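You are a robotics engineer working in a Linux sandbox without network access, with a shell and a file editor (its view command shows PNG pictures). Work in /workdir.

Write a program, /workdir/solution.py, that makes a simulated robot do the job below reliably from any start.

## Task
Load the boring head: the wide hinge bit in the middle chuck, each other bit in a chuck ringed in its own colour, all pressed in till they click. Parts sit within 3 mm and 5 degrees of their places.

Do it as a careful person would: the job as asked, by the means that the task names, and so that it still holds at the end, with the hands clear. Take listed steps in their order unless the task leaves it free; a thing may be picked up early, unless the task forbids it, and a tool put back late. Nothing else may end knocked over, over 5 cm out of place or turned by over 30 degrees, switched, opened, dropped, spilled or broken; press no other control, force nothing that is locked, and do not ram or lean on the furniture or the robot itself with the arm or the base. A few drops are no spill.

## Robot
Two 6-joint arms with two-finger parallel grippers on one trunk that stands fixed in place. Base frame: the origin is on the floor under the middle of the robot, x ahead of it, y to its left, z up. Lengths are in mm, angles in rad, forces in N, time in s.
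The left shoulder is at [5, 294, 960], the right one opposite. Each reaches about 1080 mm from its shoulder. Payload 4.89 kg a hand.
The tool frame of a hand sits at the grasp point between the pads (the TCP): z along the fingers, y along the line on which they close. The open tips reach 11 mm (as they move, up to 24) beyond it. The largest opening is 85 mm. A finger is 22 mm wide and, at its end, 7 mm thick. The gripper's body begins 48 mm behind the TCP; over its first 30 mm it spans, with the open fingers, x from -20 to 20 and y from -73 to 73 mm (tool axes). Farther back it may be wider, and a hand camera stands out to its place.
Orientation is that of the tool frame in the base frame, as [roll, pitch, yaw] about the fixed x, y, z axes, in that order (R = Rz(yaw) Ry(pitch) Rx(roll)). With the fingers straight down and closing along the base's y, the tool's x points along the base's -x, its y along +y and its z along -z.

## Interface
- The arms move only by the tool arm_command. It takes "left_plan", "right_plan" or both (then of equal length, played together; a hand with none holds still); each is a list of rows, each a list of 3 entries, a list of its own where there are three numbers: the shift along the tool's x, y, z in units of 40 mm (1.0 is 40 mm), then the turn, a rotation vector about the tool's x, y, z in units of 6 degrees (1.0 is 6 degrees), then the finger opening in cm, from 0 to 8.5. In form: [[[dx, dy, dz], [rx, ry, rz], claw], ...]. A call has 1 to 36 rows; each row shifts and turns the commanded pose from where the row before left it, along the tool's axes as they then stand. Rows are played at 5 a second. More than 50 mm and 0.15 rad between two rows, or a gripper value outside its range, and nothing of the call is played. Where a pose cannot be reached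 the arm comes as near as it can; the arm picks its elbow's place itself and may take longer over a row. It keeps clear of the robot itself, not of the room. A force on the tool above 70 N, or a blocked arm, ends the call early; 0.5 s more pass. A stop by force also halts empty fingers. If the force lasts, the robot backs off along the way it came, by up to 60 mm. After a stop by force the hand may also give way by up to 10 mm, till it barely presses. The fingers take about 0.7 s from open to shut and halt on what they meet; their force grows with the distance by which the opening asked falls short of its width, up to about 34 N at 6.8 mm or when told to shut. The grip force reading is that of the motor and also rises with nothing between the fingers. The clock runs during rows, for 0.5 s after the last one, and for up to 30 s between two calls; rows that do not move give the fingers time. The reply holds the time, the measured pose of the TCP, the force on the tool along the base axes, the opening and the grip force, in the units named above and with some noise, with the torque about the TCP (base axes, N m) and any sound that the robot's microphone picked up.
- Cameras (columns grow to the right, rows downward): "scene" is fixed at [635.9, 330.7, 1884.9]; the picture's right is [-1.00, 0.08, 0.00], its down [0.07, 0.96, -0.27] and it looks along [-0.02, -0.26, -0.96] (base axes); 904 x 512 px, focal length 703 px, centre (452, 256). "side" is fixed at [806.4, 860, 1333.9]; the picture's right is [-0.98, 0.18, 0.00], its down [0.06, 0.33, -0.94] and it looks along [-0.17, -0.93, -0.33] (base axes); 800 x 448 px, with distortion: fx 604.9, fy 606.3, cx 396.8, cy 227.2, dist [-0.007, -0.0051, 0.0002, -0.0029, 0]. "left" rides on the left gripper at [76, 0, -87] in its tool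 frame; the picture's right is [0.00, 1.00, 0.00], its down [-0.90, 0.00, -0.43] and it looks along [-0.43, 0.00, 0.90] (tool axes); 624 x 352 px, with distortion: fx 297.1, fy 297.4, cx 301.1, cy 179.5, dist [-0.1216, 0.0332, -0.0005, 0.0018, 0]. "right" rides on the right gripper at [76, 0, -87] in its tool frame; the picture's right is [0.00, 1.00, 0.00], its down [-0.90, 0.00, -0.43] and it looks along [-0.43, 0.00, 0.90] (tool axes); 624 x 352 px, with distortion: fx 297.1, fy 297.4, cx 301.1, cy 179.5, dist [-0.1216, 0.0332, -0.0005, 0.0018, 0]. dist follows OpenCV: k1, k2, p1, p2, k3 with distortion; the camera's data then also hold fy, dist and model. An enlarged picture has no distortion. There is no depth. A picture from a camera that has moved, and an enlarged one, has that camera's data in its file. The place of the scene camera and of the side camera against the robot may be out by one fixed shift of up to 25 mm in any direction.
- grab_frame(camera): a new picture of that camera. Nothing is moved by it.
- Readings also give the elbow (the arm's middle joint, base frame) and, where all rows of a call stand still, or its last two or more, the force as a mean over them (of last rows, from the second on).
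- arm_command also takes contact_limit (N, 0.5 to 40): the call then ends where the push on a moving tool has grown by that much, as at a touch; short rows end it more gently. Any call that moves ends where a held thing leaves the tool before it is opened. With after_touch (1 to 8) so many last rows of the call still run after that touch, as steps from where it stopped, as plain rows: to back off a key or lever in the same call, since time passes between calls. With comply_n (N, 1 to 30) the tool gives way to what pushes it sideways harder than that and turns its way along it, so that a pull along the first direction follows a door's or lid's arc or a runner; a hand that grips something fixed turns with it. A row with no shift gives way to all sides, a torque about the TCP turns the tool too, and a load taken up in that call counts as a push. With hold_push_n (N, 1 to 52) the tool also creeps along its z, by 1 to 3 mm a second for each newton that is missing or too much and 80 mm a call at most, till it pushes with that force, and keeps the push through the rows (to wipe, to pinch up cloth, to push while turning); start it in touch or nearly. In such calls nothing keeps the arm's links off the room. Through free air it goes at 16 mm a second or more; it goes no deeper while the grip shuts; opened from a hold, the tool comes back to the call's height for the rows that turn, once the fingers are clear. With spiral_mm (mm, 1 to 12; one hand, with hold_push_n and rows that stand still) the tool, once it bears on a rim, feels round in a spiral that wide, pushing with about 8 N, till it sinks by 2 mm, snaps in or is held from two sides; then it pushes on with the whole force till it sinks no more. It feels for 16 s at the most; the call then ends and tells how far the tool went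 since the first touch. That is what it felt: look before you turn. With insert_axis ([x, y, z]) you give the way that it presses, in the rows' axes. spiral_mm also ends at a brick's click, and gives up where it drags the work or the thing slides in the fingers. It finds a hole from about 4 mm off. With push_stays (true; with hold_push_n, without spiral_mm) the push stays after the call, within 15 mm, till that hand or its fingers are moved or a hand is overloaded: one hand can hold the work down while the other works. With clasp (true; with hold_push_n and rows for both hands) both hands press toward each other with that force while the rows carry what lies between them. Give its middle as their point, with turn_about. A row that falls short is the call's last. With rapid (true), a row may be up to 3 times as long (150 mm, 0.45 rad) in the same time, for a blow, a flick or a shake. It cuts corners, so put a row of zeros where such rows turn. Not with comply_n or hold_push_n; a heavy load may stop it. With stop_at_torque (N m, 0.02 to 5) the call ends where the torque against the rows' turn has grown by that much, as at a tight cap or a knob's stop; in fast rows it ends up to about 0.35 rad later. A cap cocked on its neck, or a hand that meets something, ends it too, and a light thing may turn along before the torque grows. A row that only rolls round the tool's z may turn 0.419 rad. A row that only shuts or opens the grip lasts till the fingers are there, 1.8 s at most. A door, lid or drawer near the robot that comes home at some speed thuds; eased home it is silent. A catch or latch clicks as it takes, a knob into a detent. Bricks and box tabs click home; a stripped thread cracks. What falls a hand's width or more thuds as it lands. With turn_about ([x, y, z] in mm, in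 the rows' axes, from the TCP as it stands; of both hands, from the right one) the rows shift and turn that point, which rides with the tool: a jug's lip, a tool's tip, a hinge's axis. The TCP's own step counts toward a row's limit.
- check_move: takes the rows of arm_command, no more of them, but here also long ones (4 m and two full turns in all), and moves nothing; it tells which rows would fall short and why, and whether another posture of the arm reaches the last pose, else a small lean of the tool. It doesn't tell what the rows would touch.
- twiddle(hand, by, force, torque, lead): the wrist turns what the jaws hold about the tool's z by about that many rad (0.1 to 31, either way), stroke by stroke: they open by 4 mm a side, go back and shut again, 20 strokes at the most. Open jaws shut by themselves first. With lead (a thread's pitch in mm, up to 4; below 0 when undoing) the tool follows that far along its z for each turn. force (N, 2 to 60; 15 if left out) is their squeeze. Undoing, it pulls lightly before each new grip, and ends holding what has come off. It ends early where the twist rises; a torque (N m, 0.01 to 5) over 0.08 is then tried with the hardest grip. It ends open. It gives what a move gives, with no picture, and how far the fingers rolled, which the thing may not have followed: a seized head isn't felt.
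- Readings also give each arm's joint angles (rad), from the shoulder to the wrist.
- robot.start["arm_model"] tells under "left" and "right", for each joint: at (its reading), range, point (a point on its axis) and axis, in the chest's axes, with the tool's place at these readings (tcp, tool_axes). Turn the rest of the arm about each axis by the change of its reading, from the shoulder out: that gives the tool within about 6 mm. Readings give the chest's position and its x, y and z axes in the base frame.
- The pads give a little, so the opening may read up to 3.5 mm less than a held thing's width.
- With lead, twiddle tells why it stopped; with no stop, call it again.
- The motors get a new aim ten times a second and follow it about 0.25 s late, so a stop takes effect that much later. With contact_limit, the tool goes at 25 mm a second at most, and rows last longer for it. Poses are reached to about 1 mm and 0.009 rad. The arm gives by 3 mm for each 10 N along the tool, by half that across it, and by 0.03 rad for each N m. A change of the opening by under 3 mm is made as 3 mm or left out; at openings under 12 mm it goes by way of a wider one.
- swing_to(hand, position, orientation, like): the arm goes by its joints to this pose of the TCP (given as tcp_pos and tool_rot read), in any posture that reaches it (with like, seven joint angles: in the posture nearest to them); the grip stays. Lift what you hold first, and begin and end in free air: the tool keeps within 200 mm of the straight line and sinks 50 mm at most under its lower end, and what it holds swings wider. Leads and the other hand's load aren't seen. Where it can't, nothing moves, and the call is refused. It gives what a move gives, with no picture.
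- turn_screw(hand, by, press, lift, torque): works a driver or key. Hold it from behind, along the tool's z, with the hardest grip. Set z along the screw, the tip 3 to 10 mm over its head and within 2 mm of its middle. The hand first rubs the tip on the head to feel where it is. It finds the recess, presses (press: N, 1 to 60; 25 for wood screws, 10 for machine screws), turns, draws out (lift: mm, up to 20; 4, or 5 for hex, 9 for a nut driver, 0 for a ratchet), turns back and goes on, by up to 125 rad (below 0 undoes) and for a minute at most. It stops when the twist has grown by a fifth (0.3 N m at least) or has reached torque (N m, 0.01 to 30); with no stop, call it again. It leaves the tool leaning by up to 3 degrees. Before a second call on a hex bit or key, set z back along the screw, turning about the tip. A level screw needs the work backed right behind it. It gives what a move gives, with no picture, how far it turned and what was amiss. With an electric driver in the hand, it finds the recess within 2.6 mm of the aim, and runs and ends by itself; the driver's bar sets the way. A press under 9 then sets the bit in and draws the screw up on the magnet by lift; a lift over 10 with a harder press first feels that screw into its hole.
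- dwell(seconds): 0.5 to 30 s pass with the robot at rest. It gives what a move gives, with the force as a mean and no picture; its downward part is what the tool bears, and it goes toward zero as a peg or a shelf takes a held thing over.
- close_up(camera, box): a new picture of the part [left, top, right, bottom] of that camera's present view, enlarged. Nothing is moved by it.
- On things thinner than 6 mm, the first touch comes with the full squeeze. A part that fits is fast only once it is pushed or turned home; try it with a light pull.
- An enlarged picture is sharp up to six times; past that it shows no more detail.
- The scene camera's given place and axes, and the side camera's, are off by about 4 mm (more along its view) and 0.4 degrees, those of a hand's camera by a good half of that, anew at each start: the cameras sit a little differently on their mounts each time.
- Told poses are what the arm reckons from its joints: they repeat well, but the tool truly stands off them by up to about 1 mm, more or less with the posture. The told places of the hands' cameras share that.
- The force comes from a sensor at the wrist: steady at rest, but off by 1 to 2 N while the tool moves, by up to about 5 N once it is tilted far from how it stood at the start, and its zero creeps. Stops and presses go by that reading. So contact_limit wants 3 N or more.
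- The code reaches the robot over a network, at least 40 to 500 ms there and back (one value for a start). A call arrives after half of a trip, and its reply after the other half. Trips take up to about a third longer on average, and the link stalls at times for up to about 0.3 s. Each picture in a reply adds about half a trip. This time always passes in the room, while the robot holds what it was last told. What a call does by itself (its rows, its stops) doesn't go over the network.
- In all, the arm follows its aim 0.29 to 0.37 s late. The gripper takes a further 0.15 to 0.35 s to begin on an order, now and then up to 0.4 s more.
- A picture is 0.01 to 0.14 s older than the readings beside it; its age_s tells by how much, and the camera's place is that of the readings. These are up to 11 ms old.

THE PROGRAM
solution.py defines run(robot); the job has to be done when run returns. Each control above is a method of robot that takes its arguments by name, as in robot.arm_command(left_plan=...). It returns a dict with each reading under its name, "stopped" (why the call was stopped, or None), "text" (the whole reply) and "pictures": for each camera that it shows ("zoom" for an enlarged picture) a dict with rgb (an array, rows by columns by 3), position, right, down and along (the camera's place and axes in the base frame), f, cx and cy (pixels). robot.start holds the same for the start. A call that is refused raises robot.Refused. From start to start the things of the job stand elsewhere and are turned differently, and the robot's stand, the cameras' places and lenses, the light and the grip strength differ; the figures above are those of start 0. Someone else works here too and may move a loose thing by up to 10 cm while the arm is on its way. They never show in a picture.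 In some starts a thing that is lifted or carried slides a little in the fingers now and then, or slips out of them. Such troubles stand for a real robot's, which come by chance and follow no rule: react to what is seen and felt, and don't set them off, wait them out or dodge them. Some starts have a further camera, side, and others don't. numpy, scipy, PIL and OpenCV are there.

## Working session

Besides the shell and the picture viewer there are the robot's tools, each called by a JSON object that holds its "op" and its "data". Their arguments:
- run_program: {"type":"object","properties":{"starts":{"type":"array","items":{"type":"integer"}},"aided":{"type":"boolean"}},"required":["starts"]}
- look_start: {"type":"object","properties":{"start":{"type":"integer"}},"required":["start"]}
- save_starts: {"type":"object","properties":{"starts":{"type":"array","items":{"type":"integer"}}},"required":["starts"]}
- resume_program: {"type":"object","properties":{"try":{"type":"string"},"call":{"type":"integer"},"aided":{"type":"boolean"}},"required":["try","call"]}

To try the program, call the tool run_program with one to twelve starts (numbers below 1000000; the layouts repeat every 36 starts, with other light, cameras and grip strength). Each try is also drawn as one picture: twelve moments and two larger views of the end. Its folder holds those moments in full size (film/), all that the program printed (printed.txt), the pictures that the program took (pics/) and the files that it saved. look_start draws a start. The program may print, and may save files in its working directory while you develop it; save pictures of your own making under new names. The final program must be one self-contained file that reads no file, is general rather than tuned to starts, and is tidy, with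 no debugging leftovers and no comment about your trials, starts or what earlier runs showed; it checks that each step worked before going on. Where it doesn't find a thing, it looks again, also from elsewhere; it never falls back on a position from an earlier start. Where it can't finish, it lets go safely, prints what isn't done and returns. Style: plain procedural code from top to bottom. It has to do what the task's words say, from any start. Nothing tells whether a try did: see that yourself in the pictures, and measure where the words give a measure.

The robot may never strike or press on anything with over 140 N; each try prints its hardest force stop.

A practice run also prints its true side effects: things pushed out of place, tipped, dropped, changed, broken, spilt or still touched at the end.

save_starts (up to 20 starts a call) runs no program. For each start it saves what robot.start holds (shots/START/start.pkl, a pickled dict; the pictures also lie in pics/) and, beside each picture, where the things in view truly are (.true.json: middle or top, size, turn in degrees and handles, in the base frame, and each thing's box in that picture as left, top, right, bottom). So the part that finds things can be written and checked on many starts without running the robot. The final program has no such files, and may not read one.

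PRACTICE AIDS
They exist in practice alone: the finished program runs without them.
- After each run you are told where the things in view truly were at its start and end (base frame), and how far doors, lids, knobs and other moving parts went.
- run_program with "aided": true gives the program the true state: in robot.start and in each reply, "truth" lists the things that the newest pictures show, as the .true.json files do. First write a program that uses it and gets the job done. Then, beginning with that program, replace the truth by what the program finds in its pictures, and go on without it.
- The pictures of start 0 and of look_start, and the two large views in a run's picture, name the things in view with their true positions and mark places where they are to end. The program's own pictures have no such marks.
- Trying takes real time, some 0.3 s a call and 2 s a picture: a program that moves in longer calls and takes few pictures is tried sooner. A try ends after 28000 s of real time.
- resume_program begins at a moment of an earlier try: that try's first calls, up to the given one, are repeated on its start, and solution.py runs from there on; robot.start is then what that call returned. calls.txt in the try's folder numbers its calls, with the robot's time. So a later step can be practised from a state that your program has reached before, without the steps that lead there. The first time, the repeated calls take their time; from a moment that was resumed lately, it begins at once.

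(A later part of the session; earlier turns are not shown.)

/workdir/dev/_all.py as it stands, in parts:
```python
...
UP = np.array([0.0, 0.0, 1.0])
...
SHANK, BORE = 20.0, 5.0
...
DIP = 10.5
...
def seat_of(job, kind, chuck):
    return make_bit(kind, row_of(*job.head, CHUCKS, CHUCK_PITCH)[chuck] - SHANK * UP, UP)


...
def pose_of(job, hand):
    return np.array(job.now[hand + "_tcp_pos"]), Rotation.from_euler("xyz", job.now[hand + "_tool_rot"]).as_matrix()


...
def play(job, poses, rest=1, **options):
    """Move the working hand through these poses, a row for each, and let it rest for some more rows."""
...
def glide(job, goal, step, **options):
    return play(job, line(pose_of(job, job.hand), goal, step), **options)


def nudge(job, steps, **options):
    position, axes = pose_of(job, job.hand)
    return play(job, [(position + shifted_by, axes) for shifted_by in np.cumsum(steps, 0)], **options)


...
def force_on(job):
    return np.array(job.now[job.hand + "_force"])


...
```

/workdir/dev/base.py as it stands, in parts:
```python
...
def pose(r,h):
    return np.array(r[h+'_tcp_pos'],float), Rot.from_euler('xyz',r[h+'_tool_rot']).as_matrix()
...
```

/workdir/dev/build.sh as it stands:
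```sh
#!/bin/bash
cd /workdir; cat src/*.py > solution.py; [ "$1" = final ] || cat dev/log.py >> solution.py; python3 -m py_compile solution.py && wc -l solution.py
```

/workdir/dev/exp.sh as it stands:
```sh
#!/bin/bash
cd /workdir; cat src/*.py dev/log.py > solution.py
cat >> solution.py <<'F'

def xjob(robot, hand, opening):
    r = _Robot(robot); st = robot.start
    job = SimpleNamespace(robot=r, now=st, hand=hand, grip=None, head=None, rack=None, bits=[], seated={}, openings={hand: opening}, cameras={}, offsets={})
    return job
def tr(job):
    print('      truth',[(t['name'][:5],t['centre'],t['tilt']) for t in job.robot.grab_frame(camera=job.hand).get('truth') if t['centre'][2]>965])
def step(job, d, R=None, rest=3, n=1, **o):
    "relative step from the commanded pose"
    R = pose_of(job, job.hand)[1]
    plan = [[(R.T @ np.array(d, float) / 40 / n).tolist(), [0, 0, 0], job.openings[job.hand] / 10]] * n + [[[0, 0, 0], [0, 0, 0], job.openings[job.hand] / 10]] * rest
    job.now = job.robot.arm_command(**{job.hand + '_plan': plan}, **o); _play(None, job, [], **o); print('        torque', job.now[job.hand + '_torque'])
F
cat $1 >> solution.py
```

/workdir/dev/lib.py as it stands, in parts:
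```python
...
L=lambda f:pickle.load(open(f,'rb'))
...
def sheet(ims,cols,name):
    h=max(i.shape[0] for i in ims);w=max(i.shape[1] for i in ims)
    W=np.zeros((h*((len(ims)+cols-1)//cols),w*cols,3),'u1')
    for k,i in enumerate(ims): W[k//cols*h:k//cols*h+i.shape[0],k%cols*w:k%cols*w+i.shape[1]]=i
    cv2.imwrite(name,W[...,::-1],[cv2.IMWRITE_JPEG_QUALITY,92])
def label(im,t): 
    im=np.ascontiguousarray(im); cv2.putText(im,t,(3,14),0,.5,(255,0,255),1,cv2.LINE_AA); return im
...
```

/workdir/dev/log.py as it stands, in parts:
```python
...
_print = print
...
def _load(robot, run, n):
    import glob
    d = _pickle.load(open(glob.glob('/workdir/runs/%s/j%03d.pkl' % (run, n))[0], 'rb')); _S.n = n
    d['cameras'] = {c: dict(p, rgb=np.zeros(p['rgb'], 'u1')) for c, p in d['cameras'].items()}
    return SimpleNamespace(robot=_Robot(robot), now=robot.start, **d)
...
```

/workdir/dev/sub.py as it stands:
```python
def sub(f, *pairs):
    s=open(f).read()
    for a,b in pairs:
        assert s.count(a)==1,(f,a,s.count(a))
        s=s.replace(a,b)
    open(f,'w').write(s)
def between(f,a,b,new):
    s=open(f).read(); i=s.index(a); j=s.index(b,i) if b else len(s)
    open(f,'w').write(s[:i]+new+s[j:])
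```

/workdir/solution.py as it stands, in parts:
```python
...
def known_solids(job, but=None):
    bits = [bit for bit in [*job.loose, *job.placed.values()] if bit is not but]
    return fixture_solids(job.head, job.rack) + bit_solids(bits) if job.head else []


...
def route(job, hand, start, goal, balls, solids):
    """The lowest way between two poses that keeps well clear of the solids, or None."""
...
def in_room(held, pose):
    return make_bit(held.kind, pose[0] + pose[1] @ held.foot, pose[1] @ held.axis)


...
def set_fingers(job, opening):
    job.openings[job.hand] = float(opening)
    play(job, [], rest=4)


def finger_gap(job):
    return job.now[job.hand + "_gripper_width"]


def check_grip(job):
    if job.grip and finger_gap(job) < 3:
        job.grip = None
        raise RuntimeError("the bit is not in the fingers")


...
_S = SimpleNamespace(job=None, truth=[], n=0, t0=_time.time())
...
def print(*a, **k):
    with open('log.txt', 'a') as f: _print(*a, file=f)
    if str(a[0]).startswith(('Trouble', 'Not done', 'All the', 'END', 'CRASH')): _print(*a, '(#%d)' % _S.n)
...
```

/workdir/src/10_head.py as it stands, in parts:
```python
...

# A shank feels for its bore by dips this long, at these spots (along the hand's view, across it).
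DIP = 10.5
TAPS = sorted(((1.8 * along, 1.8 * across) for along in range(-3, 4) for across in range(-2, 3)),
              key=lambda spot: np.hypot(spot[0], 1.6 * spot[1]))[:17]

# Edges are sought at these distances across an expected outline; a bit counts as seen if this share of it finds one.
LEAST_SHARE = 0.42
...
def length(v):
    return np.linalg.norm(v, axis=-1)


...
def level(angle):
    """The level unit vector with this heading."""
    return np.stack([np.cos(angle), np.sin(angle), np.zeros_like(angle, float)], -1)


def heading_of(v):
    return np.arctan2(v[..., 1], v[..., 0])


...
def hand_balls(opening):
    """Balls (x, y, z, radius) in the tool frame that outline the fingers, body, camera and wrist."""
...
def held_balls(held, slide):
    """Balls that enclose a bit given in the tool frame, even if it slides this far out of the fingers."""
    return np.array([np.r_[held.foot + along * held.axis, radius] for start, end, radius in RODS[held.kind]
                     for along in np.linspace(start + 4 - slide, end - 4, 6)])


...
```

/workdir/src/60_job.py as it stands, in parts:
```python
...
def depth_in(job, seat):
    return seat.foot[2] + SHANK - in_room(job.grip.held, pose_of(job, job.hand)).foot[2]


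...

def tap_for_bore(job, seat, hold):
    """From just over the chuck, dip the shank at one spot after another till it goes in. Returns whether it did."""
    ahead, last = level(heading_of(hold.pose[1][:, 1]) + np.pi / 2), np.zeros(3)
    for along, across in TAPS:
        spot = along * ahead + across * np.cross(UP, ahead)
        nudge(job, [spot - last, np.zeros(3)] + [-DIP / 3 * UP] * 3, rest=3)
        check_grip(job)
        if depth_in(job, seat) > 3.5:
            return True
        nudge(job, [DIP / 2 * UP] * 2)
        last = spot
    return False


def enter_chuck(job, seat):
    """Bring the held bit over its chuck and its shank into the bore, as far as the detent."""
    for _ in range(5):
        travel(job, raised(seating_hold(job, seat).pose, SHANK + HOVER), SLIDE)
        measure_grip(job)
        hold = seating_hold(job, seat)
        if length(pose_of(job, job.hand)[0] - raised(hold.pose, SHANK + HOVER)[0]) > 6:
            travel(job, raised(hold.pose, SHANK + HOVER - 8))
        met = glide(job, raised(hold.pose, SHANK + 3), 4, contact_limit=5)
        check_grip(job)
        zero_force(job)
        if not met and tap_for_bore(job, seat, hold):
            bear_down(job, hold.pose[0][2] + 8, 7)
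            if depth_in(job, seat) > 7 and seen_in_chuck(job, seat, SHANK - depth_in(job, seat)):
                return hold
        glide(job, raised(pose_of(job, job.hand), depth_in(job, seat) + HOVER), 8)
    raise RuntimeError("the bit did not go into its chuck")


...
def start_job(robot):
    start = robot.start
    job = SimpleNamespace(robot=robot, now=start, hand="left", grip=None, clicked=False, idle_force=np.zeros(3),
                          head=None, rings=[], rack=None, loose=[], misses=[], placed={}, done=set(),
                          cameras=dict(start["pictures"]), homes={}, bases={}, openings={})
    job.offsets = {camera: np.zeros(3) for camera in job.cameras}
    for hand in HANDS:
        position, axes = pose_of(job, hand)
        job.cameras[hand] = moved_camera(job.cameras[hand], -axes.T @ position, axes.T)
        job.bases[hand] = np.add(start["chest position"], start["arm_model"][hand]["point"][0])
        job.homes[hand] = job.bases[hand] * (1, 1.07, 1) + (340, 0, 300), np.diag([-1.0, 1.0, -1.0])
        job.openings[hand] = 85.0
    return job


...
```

{"op": "resume_program", "data": {"try": "015_start17", "call": 210, "aided": true}}

```text
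start 17: the program ran to its end; ended at 416 s after 19 calls; force stops 0; side effects: head bit is still touched; picture: runs/018_start17/film.png
truly, at the start (base frame, mm): red dowel bit middle [729.0, 18.0, 949.0], turned -46.0 degrees; black dowel bit middle [630.0, -78.0, 949.0], turned -46.0 degrees; red dowel bit middle [696.0, -14.0, 949.0], turned -46.0 degrees; hinge bit middle [885.0, 124.0, 912.0], turned 162.0 degrees; red dowel bit middle [597.0, -110.0, 949.0], turned -46.0 degrees; black dowel bit middle [762.0, 50.0, 949.0], turned -46.0 degrees; red dowel bit middle [663.0, -46.0, 949.0], turned -46.0 degrees
truly, at the end (base frame, mm): red dowel bit middle [717.0, -146.0, 1007.0], turned -34.0 degrees; black dowel bit middle [830.0, -33.0, 1007.0], turned -35.0 degrees; red dowel bit middle [762.0, -100.0, 1007.0], turned -52.0 degrees; hinge bit middle [878.0, 96.0, 1024.0], turned 60.0 degrees; red dowel bit middle [853.0, -10.0, 1007.0], turned -46.0 degrees; black dowel bit middle [740.0, -123.0, 1007.0], turned -56.0 degrees; red dowel bit middle [807.0, -55.0, 1007.0], turned -31.0 degrees; bit block middle [696.0, -14.0, 915.0], turned -136.0 degrees; walnut peg middle [1036.0, -18.0, 905.0], turned 43.0 degrees; walnut peg middle [1061.0, 7.0, 905.0], turned 43.0 degrees; walnut peg middle [1085.0, 32.0, 905.0], turned 43.0 degrees; yellow parts tray middle [884.0, -148.0, 917.0], turned 45.0 degrees; walnut peg middle [1110.0, 57.0, 905.0], turned 43.0 degrees; bored rail middle [1160.0, -42.0, 915.0], turned -135.0 degrees; bench dog middle [894.0, -233.0, 898.0], turned -45.0 degrees; ash rail middle [1209.0, 148.0, 909.0], turned 47.0 degrees
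a [954.2  73.2 953.4] 33.9 None [(array([20.7,  0. , 38.6]), 80)]
0 [942.6  78.1 963.1] 33.9 None [(array([20.6,  0.2, 38.1]), 80)]
1 [930.3  83.6 972.6] 33.9 None [(array([20.2, -0.3, 38.4]), 80)]
2 [918.3  89.3 982.3] 33.9 None [(array([20.7,  0.2, 38.5]), 80)]
3 [906.6  94.4 992.1] 33.9 None [(array([20.7,  0.4, 38.2]), 80)]
4 [ 893.9   98.9 1002.3] 33.9 None [(array([20.8, -0.3, 38.5]), 80)]
5 [ 882.4  105.1 1012.1] 33.9 None [(array([20. ,  0.1, 39. ]), 80)]
6 [ 870.3  110.7 1021.2] 33.9 None [(array([20.5, -0.3, 38.2]), 80)]
7 [ 858.7  115.6 1030.9] 33.9 None [(array([19.8, -0.1, 38.5]), 80)]
8 [ 846.4  120.8 1040.4] 33.9 None [(array([20.4, -0.1, 38.3]), 80)]
```

```bash
cd /workdir && cat > dev/e6.py <<'E'

def run(robot):
    job = _load(robot, '015_start15', 24)
    np.set_printoptions(precision=3)
    seat = seat_of(job, 'red', 6)
    base = np.array([848.6, 132.3, 1058.8]); R = pose_of(job, 'left')[1]
    for d in [(-3, 0), (-1.5, 0), (3, 0), (0, 2), (0, -2), (-6, 0), (5, 5), (-9, 3), (0, -1.2), (1.2, 0)]:
        glide(job, (base + (*d, 0), R), 5, rest=2)
        play(job, [], rest=3)
        F0, T0 = force_on(job), np.array(job.now['left_torque'])
        nudge(job, [-DIP / 3 * UP] * 3, rest=3)
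        F, T = force_on(job) - F0, np.array(job.now['left_torque']) - T0
        p = pose_of(job, 'left')[0]; h = seat.foot[2] + SHANK - p[2]
        c = p[:2] + np.array([h * F[0] - 1000 * T[1], h * F[1] + 1000 * T[0]]) / F[2]
        _print(d, 'at', (p - base).round(1), 'F', F.round(1), 'T', T, 'contact', (c - seat.foot[:2]).round(1))
        nudge(job, [DIP / 2 * UP] * 2)
E
dev/exp.sh dev/e6.py
```

```text
(no output)
```

{"op": "resume_program", "data": {"try": "015_start15", "call": 24}}

```text
start 15: the program ran to its end; ended at 133 s after 40 calls; force stops 0; side effects: head bit is still touched; picture: runs/019_start15/film.png
truly, at the start (base frame, mm): red dowel bit middle [750.0, 170.0, 949.0], turned -41.0 degrees; black dowel bit middle [659.0, 67.0, 949.0], turned -41.0 degrees; red dowel bit middle [720.0, 136.0, 949.0], turned -41.0 degrees; hinge bit middle [885.0, 275.0, 912.0], turned -127.0 degrees; red dowel bit middle [629.0, 32.0, 949.0], turned -41.0 degrees; black dowel bit middle [780.0, 205.0, 949.0], turned -41.0 degrees; red dowel bit middle [689.0, 101.0, 949.0], turned -41.0 degrees; bit block middle [720.0, 136.0, 915.0], turned -131.0 degrees; bench dog middle [826.0, -159.0, 898.0], turned -45.0 degrees
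truly, at the end (base frame, mm): red dowel bit middle [750.0, 170.0, 949.0], turned -41.0 degrees; black dowel bit middle [659.0, 67.0, 949.0], turned -41.0 degrees; red dowel bit middle [720.0, 136.0, 949.0], turned -41.0 degrees; hinge bit middle [885.0, 275.0, 912.0], turned -127.0 degrees; red dowel bit middle [853.0, 131.0, 1032.0], turned -32.0 degrees; black dowel bit middle [780.0, 205.0, 949.0], turned -41.0 degrees; red dowel bit middle [689.0, 101.0, 949.0], turned -41.0 degrees; bit block middle [720.0, 136.0, 915.0], turned -131.0 degrees; yellow parts tray middle [884.0, -7.0, 917.0], turned 45.0 degrees; walnut peg middle [1036.0, 124.0, 905.0], turned 43.0 degrees; walnut peg middle [1061.0, 148.0, 905.0], turned 43.0 degrees; bench dog middle [894.0, -91.0, 898.0], turned -45.0 degrees; walnut peg middle [1085.0, 173.0, 905.0], turned 43.0 degrees; walnut peg middle [1110.0, 198.0, 905.0], turned 43.0 degrees; blue parts tray middle [1001.0, -110.0, 917.0], turned 45.0 degrees; brass knob middle [976.0, -134.0, 918.0], turned 161.0 degrees
(-3, 0) at [-3.7  0.4 -5. ] F [-0.4  0.1  9.4] T [0.02 0.02 0.01] contact [-7.5  2.3]
(-1.5, 0) at [ -1.    0.  -10.2] F [ 3.2 -0.3  0.4] T [ 0.05 -0.19  0.03] contact [-29.3 172.3]
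(3, 0) at [ 2.4  0.4 -5.2] F [-0.1  0.1  9.2] T [ 0.03 -0.05  0.02] contact [4.  3.5]
(0, 2) at [ 0.1  1.2 -5.4] F [0.5 0.9 8.9] T [-0.08  0.03 -0.06] contact [-11.6 -14. ]
(0, -2) at [-0.1 -1.7 -5.2] F [0.3 0.2 8.6] T [-0.03 -0.15  0.01] contact [10.4 -6.2]
(-6, 0) at [-6.2 -0.5 -5.3] F [-0.6  0.5  8.3] T [-0.07 -0.06 -0.01] contact [  1.3 -12.5]
(5, 5) at [ 4.6  4.9 -5.1] F [ 1.7 -0.9  8.3] T [ 0.09 -0.04  0.06] contact [-9.  23.6]
(-9, 3) at [-8.9  2.9 -5.2] F [-1.   0.5  7.6] T [0.   0.02 0.  ] contact [-7.2 -1. ]
(0, -1.2) at [-0.4 -0.8 -5.4] F [-0.8 -0.1  7.4] T [ 0.06 -0.13  0.01] contact [19.9  8.7]
(1.2, 0) at [  0.3   0.  -10.6] F [-2.4 -0.4  0.1] T [0.07 0.16 0.07] contact [-117.8  948.3]
```

```bash
cd /workdir && python3 - <<'E'
exec(open('dev/sub.py').read())
between('src/10_head.py','# A shank feels','# Edges are sought','''# A shank feels for its bore by dips this long, at these spots (along the hand's view, across it).
DIP = 10.5
TAPS = np.array(sorted(((1.45 * (along + across % 2 / 2), 1.25 * across) for along in range(-5, 6) for across in range(-3, 4)),
                       key=lambda spot: np.hypot(spot[0], 1.6 * spot[1]))[:35])

''')
between('src/60_job.py','def tap_for_bore','def enter_chuck','''def tap_for_bore(job, seat, hold):
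    """From just over the chuck, dip the shank at one spot after another till it goes in. Returns whether it did.

    The first spot is where the last such bit went in from this hand, since the camera's error stays the same.
    """
    ways = level(heading_of(hold.pose[1][:, 1]) + np.array([np.pi / 2, 0]))
    key, last, lift = (job.hand, seat.kind == "hinge"), np.zeros(2), []
    for spot in TAPS + job.aims.get(key, 0):
        nudge(job, lift + [(spot - last) @ ways, np.zeros(3)] + [-DIP / 3 * UP] * 3, rest=3)
        check_grip(job)
        if depth_in(job, seat) > 3.5:
            job.aims[key] = np.clip(ways @ (pose_of(job, job.hand)[0] - hold.pose[0]), -2.5, 2.5)
            return True
        last, lift = spot, [DIP / 2 * UP] * 2
    return False


''')
sub('src/60_job.py',("placed={}, done=set(),","placed={}, done=set(), aims={},"),
 ("            for _ in range(5):\n                if job.grip or","            for _ in range(8):\n                if job.grip or"))
open('dev/inject.py','w').write('''

# ---- injected drops
import os as _os
_rng = np.random.default_rng(int(_os.getcwd().split('start')[-1]) + 1000 * int(_os.getcwd().split('/')[-1][:3]) if 'start' in _os.getcwd() else None)
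_S.drops = set(_rng.choice(7, 1).tolist()); _S.carries = 0
_travel = travel
def travel(job, goal, slide=0.0):
    if slide and length(pose_of(job, job.hand)[0] - goal[0]) > 40:
        _S.carries += 1
        if _S.carries - 1 in _S.drops:
            balls = np.vstack([hand_balls(finger_gap(job)), held_balls(job.grip.held, slide)])
            path = route(job, job.hand, pose_of(job, job.hand), goal, balls, known_solids(job))
            k = int(_rng.integers(0, len(path) - 2))
            play(job, path[:k], rest=1)
            print('Trouble INJECTED at row %d of %d' % (k, len(path)), job.grip.held.kind, in_room(job.grip.held, pose_of(job, job.hand)).foot)
            job.openings[job.hand] = job.grip.width + 8; play(job, [], rest=5); set_fingers(job, 0)
            check_grip(job)
    return _travel(job, goal, slide)
''')
s=open('dev/build.sh').read().replace('python3 -m','[ "$1" = inject ] && cat dev/inject.py >> solution.py; python3 -m'); open('dev/build.sh','w').write(s)
E
dev/build.sh inject; sed -i 's/if . rows 5 . in l and/if re.search(" rows [57] ",l) and/' dev/stat.py
```

```text
1369 solution.py
```

{"op": "run_program", "data": {"starts": [21,22,23,24,25,26,27,28,29,30,31,32], "aided": true}}

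```text
start 21: the program ran to its end; ended at 475 s after 210 calls; force stops 0; side effects: none; picture: runs/020_start21/film.png
truly, at the start (base frame, mm): red dowel bit middle [732.0, 172.0, 949.0], turned -37.0 degrees; black dowel bit middle [649.0, 62.0, 949.0], turned -37.0 degrees; red dowel bit middle [705.0, 135.0, 949.0], turned -37.0 degrees; hinge bit middle [877.0, 305.0, 912.0], turned 71.0 degrees; red dowel bit middle [621.0, 25.0, 949.0], turned -37.0 degrees; black dowel bit middle [760.0, 208.0, 949.0], turned -37.0 degrees; red dowel bit middle [677.0, 98.0, 949.0], turned -37.0 degrees; bit block middle [705.0, 135.0, 915.0], turned -127.0 degrees
truly, at the end (base frame, mm): red dowel bit middle [717.0, -4.0, 1007.0], turned 7.0 degrees; black dowel bit middle [830.0, 109.0, 1007.0], turned 17.0 degrees; red dowel bit middle [762.0, 41.0, 1007.0], turned -42.0 degrees; hinge bit middle [785.0, 64.0, 1006.0], turned -98.0 degrees; red dowel bit middle [853.0, 132.0, 1007.0], turned -61.0 degrees; black dowel bit middle [740.0, 18.0, 1007.0], turned 46.0 degrees; red dowel bit middle [808.0, 86.0, 1007.0], turned 3.0 degrees
Trouble INJECTED at row 2 of 16 red [ 623.1   25.4 1003.3] (#21)
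Trouble: the bit is not in the fingers (#23)
All the bits have clicked in. (#210)
END calls 210 real 693 (#210)

start 22: the program ran to its end; ended at 432 s after 211 calls; force stops 0; side effects: none; picture: runs/020_start22/film.png
truly, at the start (base frame, mm): red dowel bit middle [782.0, 148.0, 949.0], turned -47.0 degrees; black dowel bit middle [681.0, 54.0, 949.0], turned -47.0 degrees; red dowel bit middle [749.0, 117.0, 949.0], turned -47.0 degrees; hinge bit middle [846.0, 262.0, 912.0], turned -172.0 degrees; red dowel bit middle [648.0, 22.0, 949.0], turned -47.0 degrees; black dowel bit middle [816.0, 179.0, 949.0], turned -47.0 degrees; red dowel bit middle [715.0, 85.0, 949.0], turned -47.0 degrees; bit block middle [749.0, 117.0, 915.0], turned -137.0 degrees
truly, at the end (base frame, mm): red dowel bit middle [717.0, -75.0, 1007.0], turned -41.0 degrees; black dowel bit middle [830.0, 38.0, 1007.0], turned -40.0 degrees; red dowel bit middle [762.0, -30.0, 1007.0], turned -19.0 degrees; hinge bit middle [785.0, -7.0, 1006.0], turned -132.0 degrees; red dowel bit middle [853.0, 61.0, 1007.0], turned -45.0 degrees; black dowel bit middle [740.0, -52.0, 1007.0], turned -63.0 degrees; red dowel bit middle [807.0, 16.0, 1007.0], turned -45.0 degrees
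Trouble INJECTED at row 4 of 12 red [ 749.1  115.6 1023. ] (#90)
Trouble: the bit is not in the fingers (#92)
All the bits have clicked in. (#211)
END calls 211 real 620 (#211)

start 23: the program ran to its end; ended at 633 s after 277 calls; force stops 0; side effects: none; picture: runs/020_start23/film.png
truly, at the start (base frame, mm): red dowel bit middle [809.0, 120.0, 949.0], turned -48.0 degrees; black dowel bit middle [707.0, 28.0, 949.0], turned -48.0 degrees; red dowel bit middle [775.0, 89.0, 949.0], turned -48.0 degrees; hinge bit middle [854.0, 218.0, 912.0], turned -160.0 degrees; red dowel bit middle [672.0, -3.0, 949.0], turned -48.0 degrees; black dowel bit middle [844.0, 150.0, 949.0], turned -48.0 degrees; red dowel bit middle [741.0, 58.0, 949.0], turned -48.0 degrees; bench dog middle [826.0, -230.0, 898.0], turned -45.0 degrees
truly, at the end (base frame, mm): red dowel bit middle [762.0, -30.0, 1007.0], turned -57.0 degrees; black dowel bit middle [830.0, 38.0, 1007.0], turned -37.0 degrees; red dowel bit middle [691.0, -37.0, 909.0], turned 127.0 degrees; hinge bit middle [785.0, -8.0, 1006.0], turned -135.0 degrees; red dowel bit middle [853.0, 61.0, 1007.0], turned -45.0 degrees; black dowel bit middle [740.0, -52.0, 1007.0], turned -42.0 degrees; red dowel bit middle [808.0, 15.0, 1007.0], turned -32.0 degrees
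Trouble INJECTED at row 7 of 11 red [ 765.4   -0.2 1022.1] (#90)
Trouble: the bit is not in the fingers (#92)
Trouble: there is no way to take the red bit (#146)
Trouble: there is no way to take the red bit (#153)
Trouble: there is no way to take the red bit (#160)
Trouble: there is no way to take the red bit (#167)
Trouble: there is no way to take the red bit (#174)
Trouble: there is no way to take the red bit (#181)
Trouble: there is no way to take the red bit (#188)
Trouble: there is no way to take the red bit (#195)
Trouble: the fingers did not close on the hinge bit (#220)
Not done: no bit has clicked into chucks [0]. (#277)
END calls 277 real 925 (#277)

start 24: the program ran to its end; ended at 445 s after 215 calls; force stops 0; side effects: none; picture: runs/020_start24/film.png
truly, at the start (base frame, mm): red dowel bit middle [772.0, 129.0, 949.0], turned -50.0 degrees; black dowel bit middle [666.0, 41.0, 949.0], turned -50.0 degrees; red dowel bit middle [737.0, 100.0, 949.0], turned -50.0 degrees; hinge bit middle [819.0, 228.0, 912.0], turned 63.0 degrees; red dowel bit middle [631.0, 11.0, 949.0], turned -50.0 degrees; black dowel bit middle [807.0, 159.0, 949.0], turned -50.0 degrees; red dowel bit middle [701.0, 70.0, 949.0], turned -50.0 degrees
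truly, at the end (base frame, mm): red dowel bit middle [752.0, -39.0, 1007.0], turned -9.0 degrees; black dowel bit middle [865.0, 73.0, 1007.0], turned -5.0 degrees; red dowel bit middle [797.0, 6.0, 1007.0], turned -56.0 degrees; hinge bit middle [820.0, 28.0, 1006.0], turned 145.0 degrees; red dowel bit middle [888.0, 96.0, 1006.0], turned -31.0 degrees; black dowel bit middle [775.0, -17.0, 1007.0], turned 52.0 degrees; red dowel bit middle [843.0, 51.0, 1007.0], turned 0.0 degrees
Trouble INJECTED at row 0 of 16 red [632.2  10.4 962.7] (#21)
Trouble: the bit is not in the fingers (#23)
All the bits have clicked in. (#215)
END calls 215 real 646 (#215)

start 25: the program ran to its end; ended at 473 s after 232 calls; force stops 0; side effects: none; picture: runs/020_start25/film.png
truly, at the start (base frame, mm): red dowel bit middle [742.0, 50.0, 949.0], turned -44.0 degrees; black dowel bit middle [647.0, -49.0, 949.0], turned -44.0 degrees; red dowel bit middle [710.0, 17.0, 949.0], turned -44.0 degrees; hinge bit middle [872.0, 103.0, 912.0], turned 138.0 degrees; red dowel bit middle [615.0, -83.0, 949.0], turned -44.0 degrees; black dowel bit middle [774.0, 83.0, 949.0], turned -44.0 degrees; red dowel bit middle [679.0, -16.0, 949.0], turned -44.0 degrees; bit block middle [710.0, 17.0, 915.0], turned -134.0 degrees
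truly, at the end (base frame, mm): red dowel bit middle [717.0, -145.0, 1007.0], turned -37.0 degrees; black dowel bit middle [830.0, -32.0, 1007.0], turned -35.0 degrees; red dowel bit middle [762.0, -100.0, 1007.0], turned -53.0 degrees; hinge bit middle [785.0, -77.0, 1006.0], turned -45.0 degrees; red dowel bit middle [853.0, -9.0, 1007.0], turned -43.0 degrees; black dowel bit middle [740.0, -123.0, 1007.0], turned -47.0 degrees; red dowel bit middle [807.0, -55.0, 1007.0], turned -33.0 degrees
Trouble INJECTED at row 13 of 31 hinge [ 737.1  118.9 1114.3] (#175)
Trouble: the bit is not in the fingers (#177)
All the bits have clicked in. (#232)
END calls 232 real 686 (#232)

start 26: the program ran to its end; ended at 459 s after 210 calls; force stops 0; side effects: none; picture: runs/020_start26/film.png
truly, at the start (base frame, mm): red dowel bit middle [812.0, 36.0, 949.0], turned -50.0 degrees; black dowel bit middle [706.0, -53.0, 949.0], turned -50.0 degrees; red dowel bit middle [777.0, 6.0, 949.0], turned -50.0 degrees; hinge bit middle [853.0, 128.0, 912.0], turned 170.0 degrees; red dowel bit middle [671.0, -82.0, 949.0], turned -50.0 degrees; black dowel bit middle [848.0, 65.0, 949.0], turned -50.0 degrees; red dowel bit middle [742.0, -23.0, 949.0], turned -50.0 degrees
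truly, at the end (base frame, mm): red dowel bit middle [752.0, -181.0, 1007.0], turned -39.0 degrees; black dowel bit middle [865.0, -68.0, 1007.0], turned -14.0 degrees; red dowel bit middle [798.0, -136.0, 1007.0], turned -60.0 degrees; hinge bit middle [820.0, -113.0, 1006.0], turned -131.0 degrees; red dowel bit middle [888.0, -45.0, 1007.0], turned -55.0 degrees; black dowel bit middle [775.0, -158.0, 1007.0], turned -60.0 degrees; red dowel bit middle [843.0, -90.0, 1007.0], turned -33.0 degrees
Trouble INJECTED at row 3 of 13 black [ 707.5  -51.3 1022.9] (#44)
Trouble: the bit is not in the fingers (#46)
All the bits have clicked in. (#210)
END calls 210 real 635 (#210)

start 27: the program ran to its end; ended at 848 s after 610 calls; force stops 0; side effects: none; picture: runs/020_start27/film.png
truly, at the start (base frame, mm): red dowel bit middle [790.0, 243.0, 949.0], turned -44.0 degrees; black dowel bit middle [694.0, 143.0, 949.0], turned -44.0 degrees; red dowel bit middle [758.0, 209.0, 949.0], turned -44.0 degrees; hinge bit middle [797.0, 162.0, 912.0], turned 84.0 degrees; red dowel bit middle [662.0, 110.0, 949.0], turned -44.0 degrees; black dowel bit middle [821.0, 276.0, 949.0], turned -44.0 degrees; red dowel bit middle [726.0, 176.0, 949.0], turned -44.0 degrees
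truly, at the end (base frame, mm): red dowel bit middle [762.0, 41.0, 1007.0], turned -59.0 degrees; black dowel bit middle [830.0, 109.0, 1007.0], turned 4.0 degrees; red dowel bit middle [758.0, 181.0, 969.0], turned -19.0 degrees; hinge bit middle [785.0, 64.0, 1006.0], turned -131.0 degrees; red dowel bit middle [853.0, 132.0, 1007.0], turned -37.0 degrees; black dowel bit middle [740.0, 18.0, 1007.0], turned -5.0 degrees; red dowel bit middle [808.0, 86.0, 1006.0], turned 3.0 degrees
Trouble INJECTED at row 5 of 13 red [ 759.   180.8 1023.2] (#90)
Trouble: the bit is not in the fingers (#92)
Trouble: no red bit is to be seen (#197)
Trouble: there is no way to take the red bit (#232)
Trouble: no red bit is to be seen (#291)
Trouble: no red bit is to be seen (#350)
Trouble: no red bit is to be seen (#409)
Trouble: there is no way to take the red bit (#444)
Trouble: no red bit is to be seen (#503)
Trouble: no red bit is to be seen (#562)
Not done: no bit has clicked into chucks [0]. (#610)
END calls 610 real 1429 (#610)

start 28: the program ran to its end; ended at 615 s after 278 calls; force stops 0; side effects: none; picture: runs/020_start28/film.png
truly, at the start (base frame, mm): red dowel bit middle [800.0, 31.0, 949.0], turned -43.0 degrees; black dowel bit middle [706.0, -70.0, 949.0], turned -43.0 degrees; red dowel bit middle [769.0, -3.0, 949.0], turned -43.0 degrees; hinge bit middle [938.0, 48.0, 912.0], turned -58.0 degrees; red dowel bit middle [675.0, -104.0, 949.0], turned -43.0 degrees; black dowel bit middle [831.0, 65.0, 949.0], turned -43.0 degrees; red dowel bit middle [737.0, -36.0, 949.0], turned -43.0 degrees
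truly, at the end (base frame, mm): red dowel bit middle [752.0, -181.0, 1007.0], turned -36.0 degrees; black dowel bit middle [866.0, -67.0, 1007.0], turned -42.0 degrees; red dowel bit middle [798.0, -135.0, 1007.0], turned -53.0 degrees; hinge bit middle [820.0, -113.0, 1006.0], turned -165.0 degrees; red dowel bit middle [888.0, -45.0, 1007.0], turned -54.0 degrees; black dowel bit middle [775.0, -158.0, 1007.0], turned -44.0 degrees; red dowel bit middle [843.0, -90.0, 1007.0], turned -45.0 degrees
Trouble: the bit is not in the fingers (#47)
Trouble INJECTED at row 1 of 11 red [739.8 -35.2 982.3] (#82)
Trouble: the bit is not in the fingers (#84)
Trouble: the bit is not in the fingers (#163)
Trouble: the bit is not in the fingers (#202)
Trouble: the bit is not in the fingers (#216)
Trouble: the bit is not in the fingers (#240)
All the bits have clicked in. (#278)
END calls 278 real 818 (#278)

start 29: the program ran to its end; ended at 539 s after 238 calls; force stops 0; side effects: none; picture: runs/020_start29/film.png
truly, at the start (base frame, mm): red dowel bit middle [811.0, 70.0, 949.0], turned -58.0 degrees; black dowel bit middle [694.0, -3.0, 949.0], turned -58.0 degrees; red dowel bit middle [772.0, 46.0, 949.0], turned -58.0 degrees; hinge bit middle [807.0, 128.0, 912.0], turned 77.0 degrees; red dowel bit middle [655.0, -27.0, 949.0], turned -58.0 degrees; black dowel bit middle [850.0, 94.0, 949.0], turned -58.0 degrees; red dowel bit middle [733.0, 21.0, 949.0], turned -58.0 degrees; bench dog middle [826.0, -301.0, 898.0], turned -45.0 degrees; bit block middle [772.0, 46.0, 915.0], turned -148.0 degrees
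truly, at the end (base frame, mm): red dowel bit middle [717.0, -146.0, 1007.0], turned -47.0 degrees; black dowel bit middle [830.0, -32.0, 1007.0], turned -30.0 degrees; red dowel bit middle [762.0, -100.0, 1006.0], turned -67.0 degrees; hinge bit middle [785.0, -78.0, 1006.0], turned 137.0 degrees; red dowel bit middle [853.0, -10.0, 1007.0], turned -62.0 degrees; black dowel bit middle [740.0, -123.0, 1007.0], turned -63.0 degrees; red dowel bit middle [807.0, -55.0, 1007.0], turned -51.0 degrees
Trouble INJECTED at row 1 of 12 black [694.   -2.1 983.1] (#44)
Trouble: the bit is not in the fingers (#46)
Trouble: the fingers did not close on the hinge bit (#186)
All the bits have clicked in. (#238)
END calls 238 real 727 (#238)

start 30: the program ran to its end; ended at 837 s after 453 calls; force stops 0; side effects: head bit on the floor; picture: runs/020_start30/film.png
truly, at the start (base frame, mm): red dowel bit middle [836.0, 184.0, 949.0], turned -48.0 degrees; black dowel bit middle [734.0, 91.0, 949.0], turned -48.0 degrees; red dowel bit middle [802.0, 153.0, 949.0], turned -48.0 degrees; hinge bit middle [910.0, 305.0, 912.0], turned 140.0 degrees; red dowel bit middle [700.0, 60.0, 949.0], turned -48.0 degrees; black dowel bit middle [870.0, 215.0, 949.0], turned -48.0 degrees; red dowel bit middle [768.0, 122.0, 949.0], turned -48.0 degrees; bit block middle [802.0, 153.0, 915.0], turned -138.0 degrees
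truly, at the end (base frame, mm): red dowel bit middle [752.0, -39.0, 1007.0], turned -11.0 degrees; black dowel bit middle [866.0, 74.0, 1007.0], turned -10.0 degrees; red dowel bit middle [797.0, 6.0, 1007.0], turned -57.0 degrees; hinge bit middle [605.0, 501.0, 12.0], turned -47.0 degrees; red dowel bit middle [888.0, 97.0, 1007.0], turned -41.0 degrees; black dowel bit middle [775.0, -16.0, 1007.0], turned 46.0 degrees; red dowel bit middle [843.0, 51.0, 1007.0], turned -6.0 degrees
Trouble INJECTED at row 12 of 37 hinge [ 819.5  353.5 1037.7] (#175)
Trouble: the bit is not in the fingers (#177)
Trouble: no hinge bit is to be seen (#238)
Trouble: no hinge bit is to be seen (#299)
Trouble: no hinge bit is to be seen (#360)
Trouble: there is no way to take the hinge bit (#370)
Trouble: there is no way to take the hinge bit (#380)
Trouble: there is no way to take the hinge bit (#390)
Trouble: no hinge bit is to be seen (#451)
Not done: no bit has clicked into chucks [3]. (#453)
END calls 453 real 1279 (#453)

start 31: the program ran to its end; ended at 674 s after 424 calls; force stops 0; side effects: none; picture: runs/020_start31/film.png
truly, at the start (base frame, mm): red dowel bit middle [720.0, 175.0, 949.0], turned -48.0 degrees; black dowel bit middle [618.0, 82.0, 949.0], turned -48.0 degrees; red dowel bit middle [686.0, 144.0, 949.0], turned -48.0 degrees; hinge bit middle [792.0, 142.0, 912.0], turned -87.0 degrees; red dowel bit middle [584.0, 51.0, 949.0], turned -48.0 degrees; black dowel bit middle [754.0, 206.0, 949.0], turned -48.0 degrees; red dowel bit middle [652.0, 113.0, 949.0], turned -48.0 degrees; bit block middle [686.0, 144.0, 915.0], turned -138.0 degrees
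truly, at the end (base frame, mm): red dowel bit middle [717.0, -4.0, 1007.0], turned -61.0 degrees; black dowel bit middle [830.0, 109.0, 1006.0], turned 7.0 degrees; red dowel bit middle [762.0, 41.0, 1007.0], turned -51.0 degrees; hinge bit middle [785.0, 64.0, 1006.0], turned -165.0 degrees; red dowel bit middle [852.0, 131.0, 1007.0], turned -33.0 degrees; black dowel bit middle [736.0, 73.0, 939.0], turned -27.0 degrees; red dowel bit middle [808.0, 86.0, 1007.0], turned 2.0 degrees
Trouble INJECTED at row 8 of 13 black [ 735.7   73.  1023.5] (#112)
Trouble: the bit is not in the fingers (#114)
Trouble: there is no way to take the black bit (#156)
Trouble: there is no way to take the black bit (#198)
Trouble: there is no way to take the black bit (#221)
Trouble: there is no way to take the black bit (#244)
Trouble: there is no way to take the black bit (#286)
Trouble: there is no way to take the black bit (#309)
Trouble: there is no way to take the black bit (#351)
Not done: no bit has clicked into chucks [1]. (#424)
END calls 424 real 1123 (#424)

start 32: the program ran to its end; ended at 633 s after 290 calls; force stops 0; side effects: none; picture: runs/020_start32/film.png
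truly, at the start (base frame, mm): red dowel bit middle [739.0, 166.0, 949.0], turned -40.0 degrees; black dowel bit middle [649.0, 61.0, 949.0], turned -40.0 degrees; red dowel bit middle [709.0, 131.0, 949.0], turned -40.0 degrees; hinge bit middle [823.0, 328.0, 912.0], turned 177.0 degrees; red dowel bit middle [619.0, 26.0, 949.0], turned -40.0 degrees; black dowel bit middle [769.0, 201.0, 949.0], turned -40.0 degrees; red dowel bit middle [679.0, 96.0, 949.0], turned -40.0 degrees; bit block middle [709.0, 131.0, 915.0], turned -130.0 degrees
truly, at the end (base frame, mm): red dowel bit middle [717.0, -4.0, 1007.0], turned 13.0 degrees; black dowel bit middle [830.0, 110.0, 1007.0], turned 11.0 degrees; red dowel bit middle [762.0, 41.0, 1007.0], turned -44.0 degrees; hinge bit middle [785.0, 64.0, 1006.0], turned -150.0 degrees; red dowel bit middle [853.0, 132.0, 1007.0], turned -58.0 degrees; black dowel bit middle [739.0, 19.0, 1007.0], turned 51.0 degrees; red dowel bit middle [807.0, 87.0, 1007.0], turned 7.0 degrees
Trouble INJECTED at row 4 of 16 red [ 620.    27.1 1023.7] (#21)
Trouble: the bit is not in the fingers (#23)
All the bits have clicked in. (#290)
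END calls 290 real 854 (#290)
```

```bash
cd /workdir && python3 dev/stat.py 20 | cut -c1-110; for n in 47 163 202 216 240; do grep -B2 -E "^   #$n " runs/020_start28/log.txt | cut -c1-190; grep -A9 -E "^   #$n " runs/020_start28/log.txt | grep -E "rack #|fit #" | cut -c1-170; echo; done
```

```text
21 grip 33 F 17 rim 00010000 stops #178 | low  | many [(188, 46, 0.7, [2.0, 0.4, 0.1], 1)] | bad [(57, 'black'
22 grip 34 F 16 rim 00000000 stops #178 | low  | many  | bad [(104, 'red', [2.2, 0.3, -2.3]), (127, 'black', [
23 grip 24 F 16 rim 0000010000000001 stops #210 #235 | low  | many [(246, 46, 0.75, [0.2, 0.6, 0.2], 3)] | bad
24 grip 44 F 16 rim 01000001 stops #179 | low  | many  | bad [(104, 'red', [2.6, -0.5, -1.9]), (127, 'black', 
25 grip 24 F 15 rim 10100001 stops #166 | low [(183, 0.13), (184, 0.15), (185, 0.07), (186, 0.41), (189, 0.3),
26 grip 31 F 16 rim 00000000 stops #177 | low  | many  | bad [(22, 'red', [2.9, 2.0, -1.0])]
27 grip 44 F 16 rim 000001000000000 stops #577 | low [(44, 0.54), (144, 0.15), (145, 0.1), (146, 0.07), (147, 
28 grip 28 F 15 rim 1010000000000 stops #47 #163 #202 #216 #231 #240 #241 | low  | many [(22, 5, 0.73, [2.9, 1
29 grip 25 F 14 rim 000000001 stops #176 #201 | low  | many  | bad 
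30 grip 25 F 18 rim 00010100000000 stops #166 | low [(183, 0.35), (184, 0.45), (185, 0.3), (186, 0.11), (189, 
31 grip 38 F 15 rim 00000000000000 stops #391 | low [(120, 0.23), (121, 0.22), (122, 0.32), (123, 0.27), (126,
32 grip 22 F 22 rim 00211101 stops #255 | low  | many  | bad [(35, 'red', [2.7, -0.4, -1.9]), (174, 'red', [2.
   #45 t97 r rows 8 at [700.8 -70.4 978. ] az20/t30 err [-0.3  1.   0.9] F [ 0.2  1.  -0.2] w 21.5/0 contact_limit 
   #46 t99 r rows 0 at [700.9 -70.6 977.8] az21/t30 err  F [ 0.6  1.7 -0.7] w 7.2/28  
   #47 t101 r rows 7 at [ 700.8  -71.  1031.1] az21/t30 err [-0.1 -0.4  0.3] F [ 0.7  1.4 -1.8] w 0.0/22  stopped in row 8 (right hand): the held thing left the tool
   rack #51 [768.5  -2.4 929. ] 46.90 share 0.63 oxxxxxo []
   fit #53 black share 0.73 foot [707.5 -68.3 909. ] moved [1.8 1.3 0. ] turned 0.0 head 0 slope 90.0 TRUTH black err [ 1.5  0.7 -0.7] tilt 0

   #161 t321 r rows 8 at [795.1  29.8 977. ] az25/t30 err [-0.6  0.6 -0.1] F [ 0.6  1.3 -0.6] w 21.5/0 contact_limit 
   #162 t323 r rows 0 at [795.1  29.8 977. ] az25/t30 err  F [ 0.9  1.3 -0.9] w 7.2/28  
   #163 t325 r rows 7 at [ 795.4   30.2 1031.1] az25/t30 err [0.3 0.4 1.1] F [ 0.4  1.9 -1.5] w 0.0/23  stopped in row 8 (right hand): the held thing left the tool
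   rack #167 [769.3  -3.2 929. ] 47.17 share 0.51 ooooxoo []
   fit #169 red share 0.66 foot [802.7  31.7 909. ] moved [2.1 1.1 0. ] turned 0.0 head 0 slope 90.0 TRUTH red d err [ 1.7  1.7 -0.7] tilt 0

   #200 t411 l rows 8 at [934.1  79.6 943.6] az-2/t25 err [0.1 0.2 0.4] F [ 0.8  0.1 -1.4] w 26.4/0 contact_limit 
   #201 t413 l rows 0 at [934.1  79.7 943.4] az-2/t25 err  F [ 1.5  0.6 -1.2] w 11.9/27  
   #202 t414 l rows 4 at [934.   79.5 968.5] az-2/t25 err [-0.1 -0.2  0.1] F [ 1.3  0.1 -1.4] w 0.0/20  stopped in row 5 (left hand): the held thing left the tool
   rack #206 [768.5  -2.5 929. ] 47.15 share 0.95 ooooooo []
   fit #208 hinge share 0.78 foot [920.7  15.2 905. ] moved [2.8 0.2 1.3] turned 3.9 head 64 slope 10.0 TRUTH hinge err [-0.3  1.  -0.2] tilt 80

   #214 t449 l rows 0 at [938.2  77.  946.1] az1/t24 err  F [ 1.1  0.2 -0.8] w 11.9/28  
   #215 t451 l rows 4 at [938.6  76.8 970.5] az1/t24 err [ 0.4 -0.2 -0.6] F [ 1.4  0.2 -1.9] w 11.9/28  
   #216 t452 l rows 36 at [ 916.8   78.6 1000.5] az0/t24 err [260.5 278.3  28.2] F [ 1.2  0.2 -1.6] w 0.0/21  stopped in row 4 (left hand): the held thing left the tool
   rack #220 [768.5  -2.5 929. ] 47.17 share 0.95 ooooooo []
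   fit #222 hinge share 0.72 foot [909.1  24.1 904.3] moved [ 0.8 -0.8  0.7] turned 1.4 head 85 slope 9.7 TRUTH hinge err [-0.4  0.7 -1.1] tilt 80

   #238 t523 r rows 8 at [ 615.4 -152.   926.9] az-20/t50 err [0.3 0.3 0.3] F [ 2.9  0.8 -2.6] w 48.7/0 contact_limit 
   #239 t525 r rows 0 at [ 615.2 -152.   927. ] az-20/t50 err  F [ 3.2  0.8 -2.2] w 33.6/28  
   #240 t528 r rows 4 at [ 615.8 -152.1  958.1] az-20/t50 err [ 0.6 -0.1  6.1] F [4.  1.6 6.9] w 0.0/18  stopped in row 5 (right hand): the held thing left the tool
   rack #244 [768.3  -2.3 929. ] 47.24 share 0.96 ooooooo []
   fit #246 hinge share 0.69 foot [ 689.8 -175.2  903.3] moved [ 1.4  1.8 -0.3] turned 0.4 head 156 slope 11.0 TRUTH hinge err [-0.4 -0.3 -1.2] tilt 80
```

```bash
cd /workdir && for s in 23 27 31 32; do grep -m2 -E "fit #.* (red|black) .*slope -?[0-9]\.[0-9] " runs/020_start$s/log.txt | cut -c1-150; done; grep -A3 "lying" runs/020_start32/log.txt | grep PLAN; cat > dev/t17.py <<'E'
exec(open('/workdir/dev/lib.py').read())
ims=[]
for s,n0 in ((23,140),(27,139),(31,115),(32,195)):
    for f in sorted(glob.glob(f'runs/020_start{s}/p*.pkl')):
        n=int(f[-7:-4]); p=L(f)
        if n>=n0 and 700<p['f']<705 or n>=n0 and p['position'][2]>1500 and p['f']<2500:
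            im=cv2.imdecode(p['rgb'],1)
            if p['f']>1000: ims.append(label(im,f'{s} {n}')); break
sheet(ims,2,'dev/m.jpg')
E
python3 dev/t17.py
```

```text
   fit #145 red share 0.60 foot [719.7  -9.4 909.2] moved [-1.5 -0.9  0.3] turned 1.1 head -143 slope -0.5 TRUTH red d err [ 0.3  1.  -0.2] tilt 90
   fit #152 red share 0.61 foot [719.6  -9.4 909.5] moved [0.5 1.2 0.6] turned 1.5 head -143 slope -0.9 TRUTH red d err [ 0.3  0.9 -0.1] tilt 90
   fit #144 red share 0.15 foot [ 967.2 -266.3  908.5] moved [-3.  -6.7 -0.5] turned 0.7 head 174 slope 0.7 TRUTH black err [ 188.1 -280.3  -98. ] til
   fit #145 red share 0.10 foot [ 912.4 -235.2  908.8] moved [-1.3 -1.6 -0.2] turned 0.4 head -42 slope 0.0 TRUTH black err [ 201.4 -279.7  -98.2] til
   fit #120 black share 0.23 foot [1005.8  194.8  909.2] moved [ 0.2 -3.5 -0.1] turned 2.2 head -46 slope 0.0 TRUTH red d err [181.2  35.7 -97.8] tilt
   fit #121 black share 0.22 foot [1111.7   90.2  908.9] moved [-1.3 -0.6 -0.5] turned 1.5 head 137 slope 0.5 TRUTH red d err [231.2 -13.9 -97.8] tilt
PLAN left w12 axis [0. 1. 0.] pick az-2/t10 -2.9 total -15.3 to [860.7 205.7 904.7] h80
```

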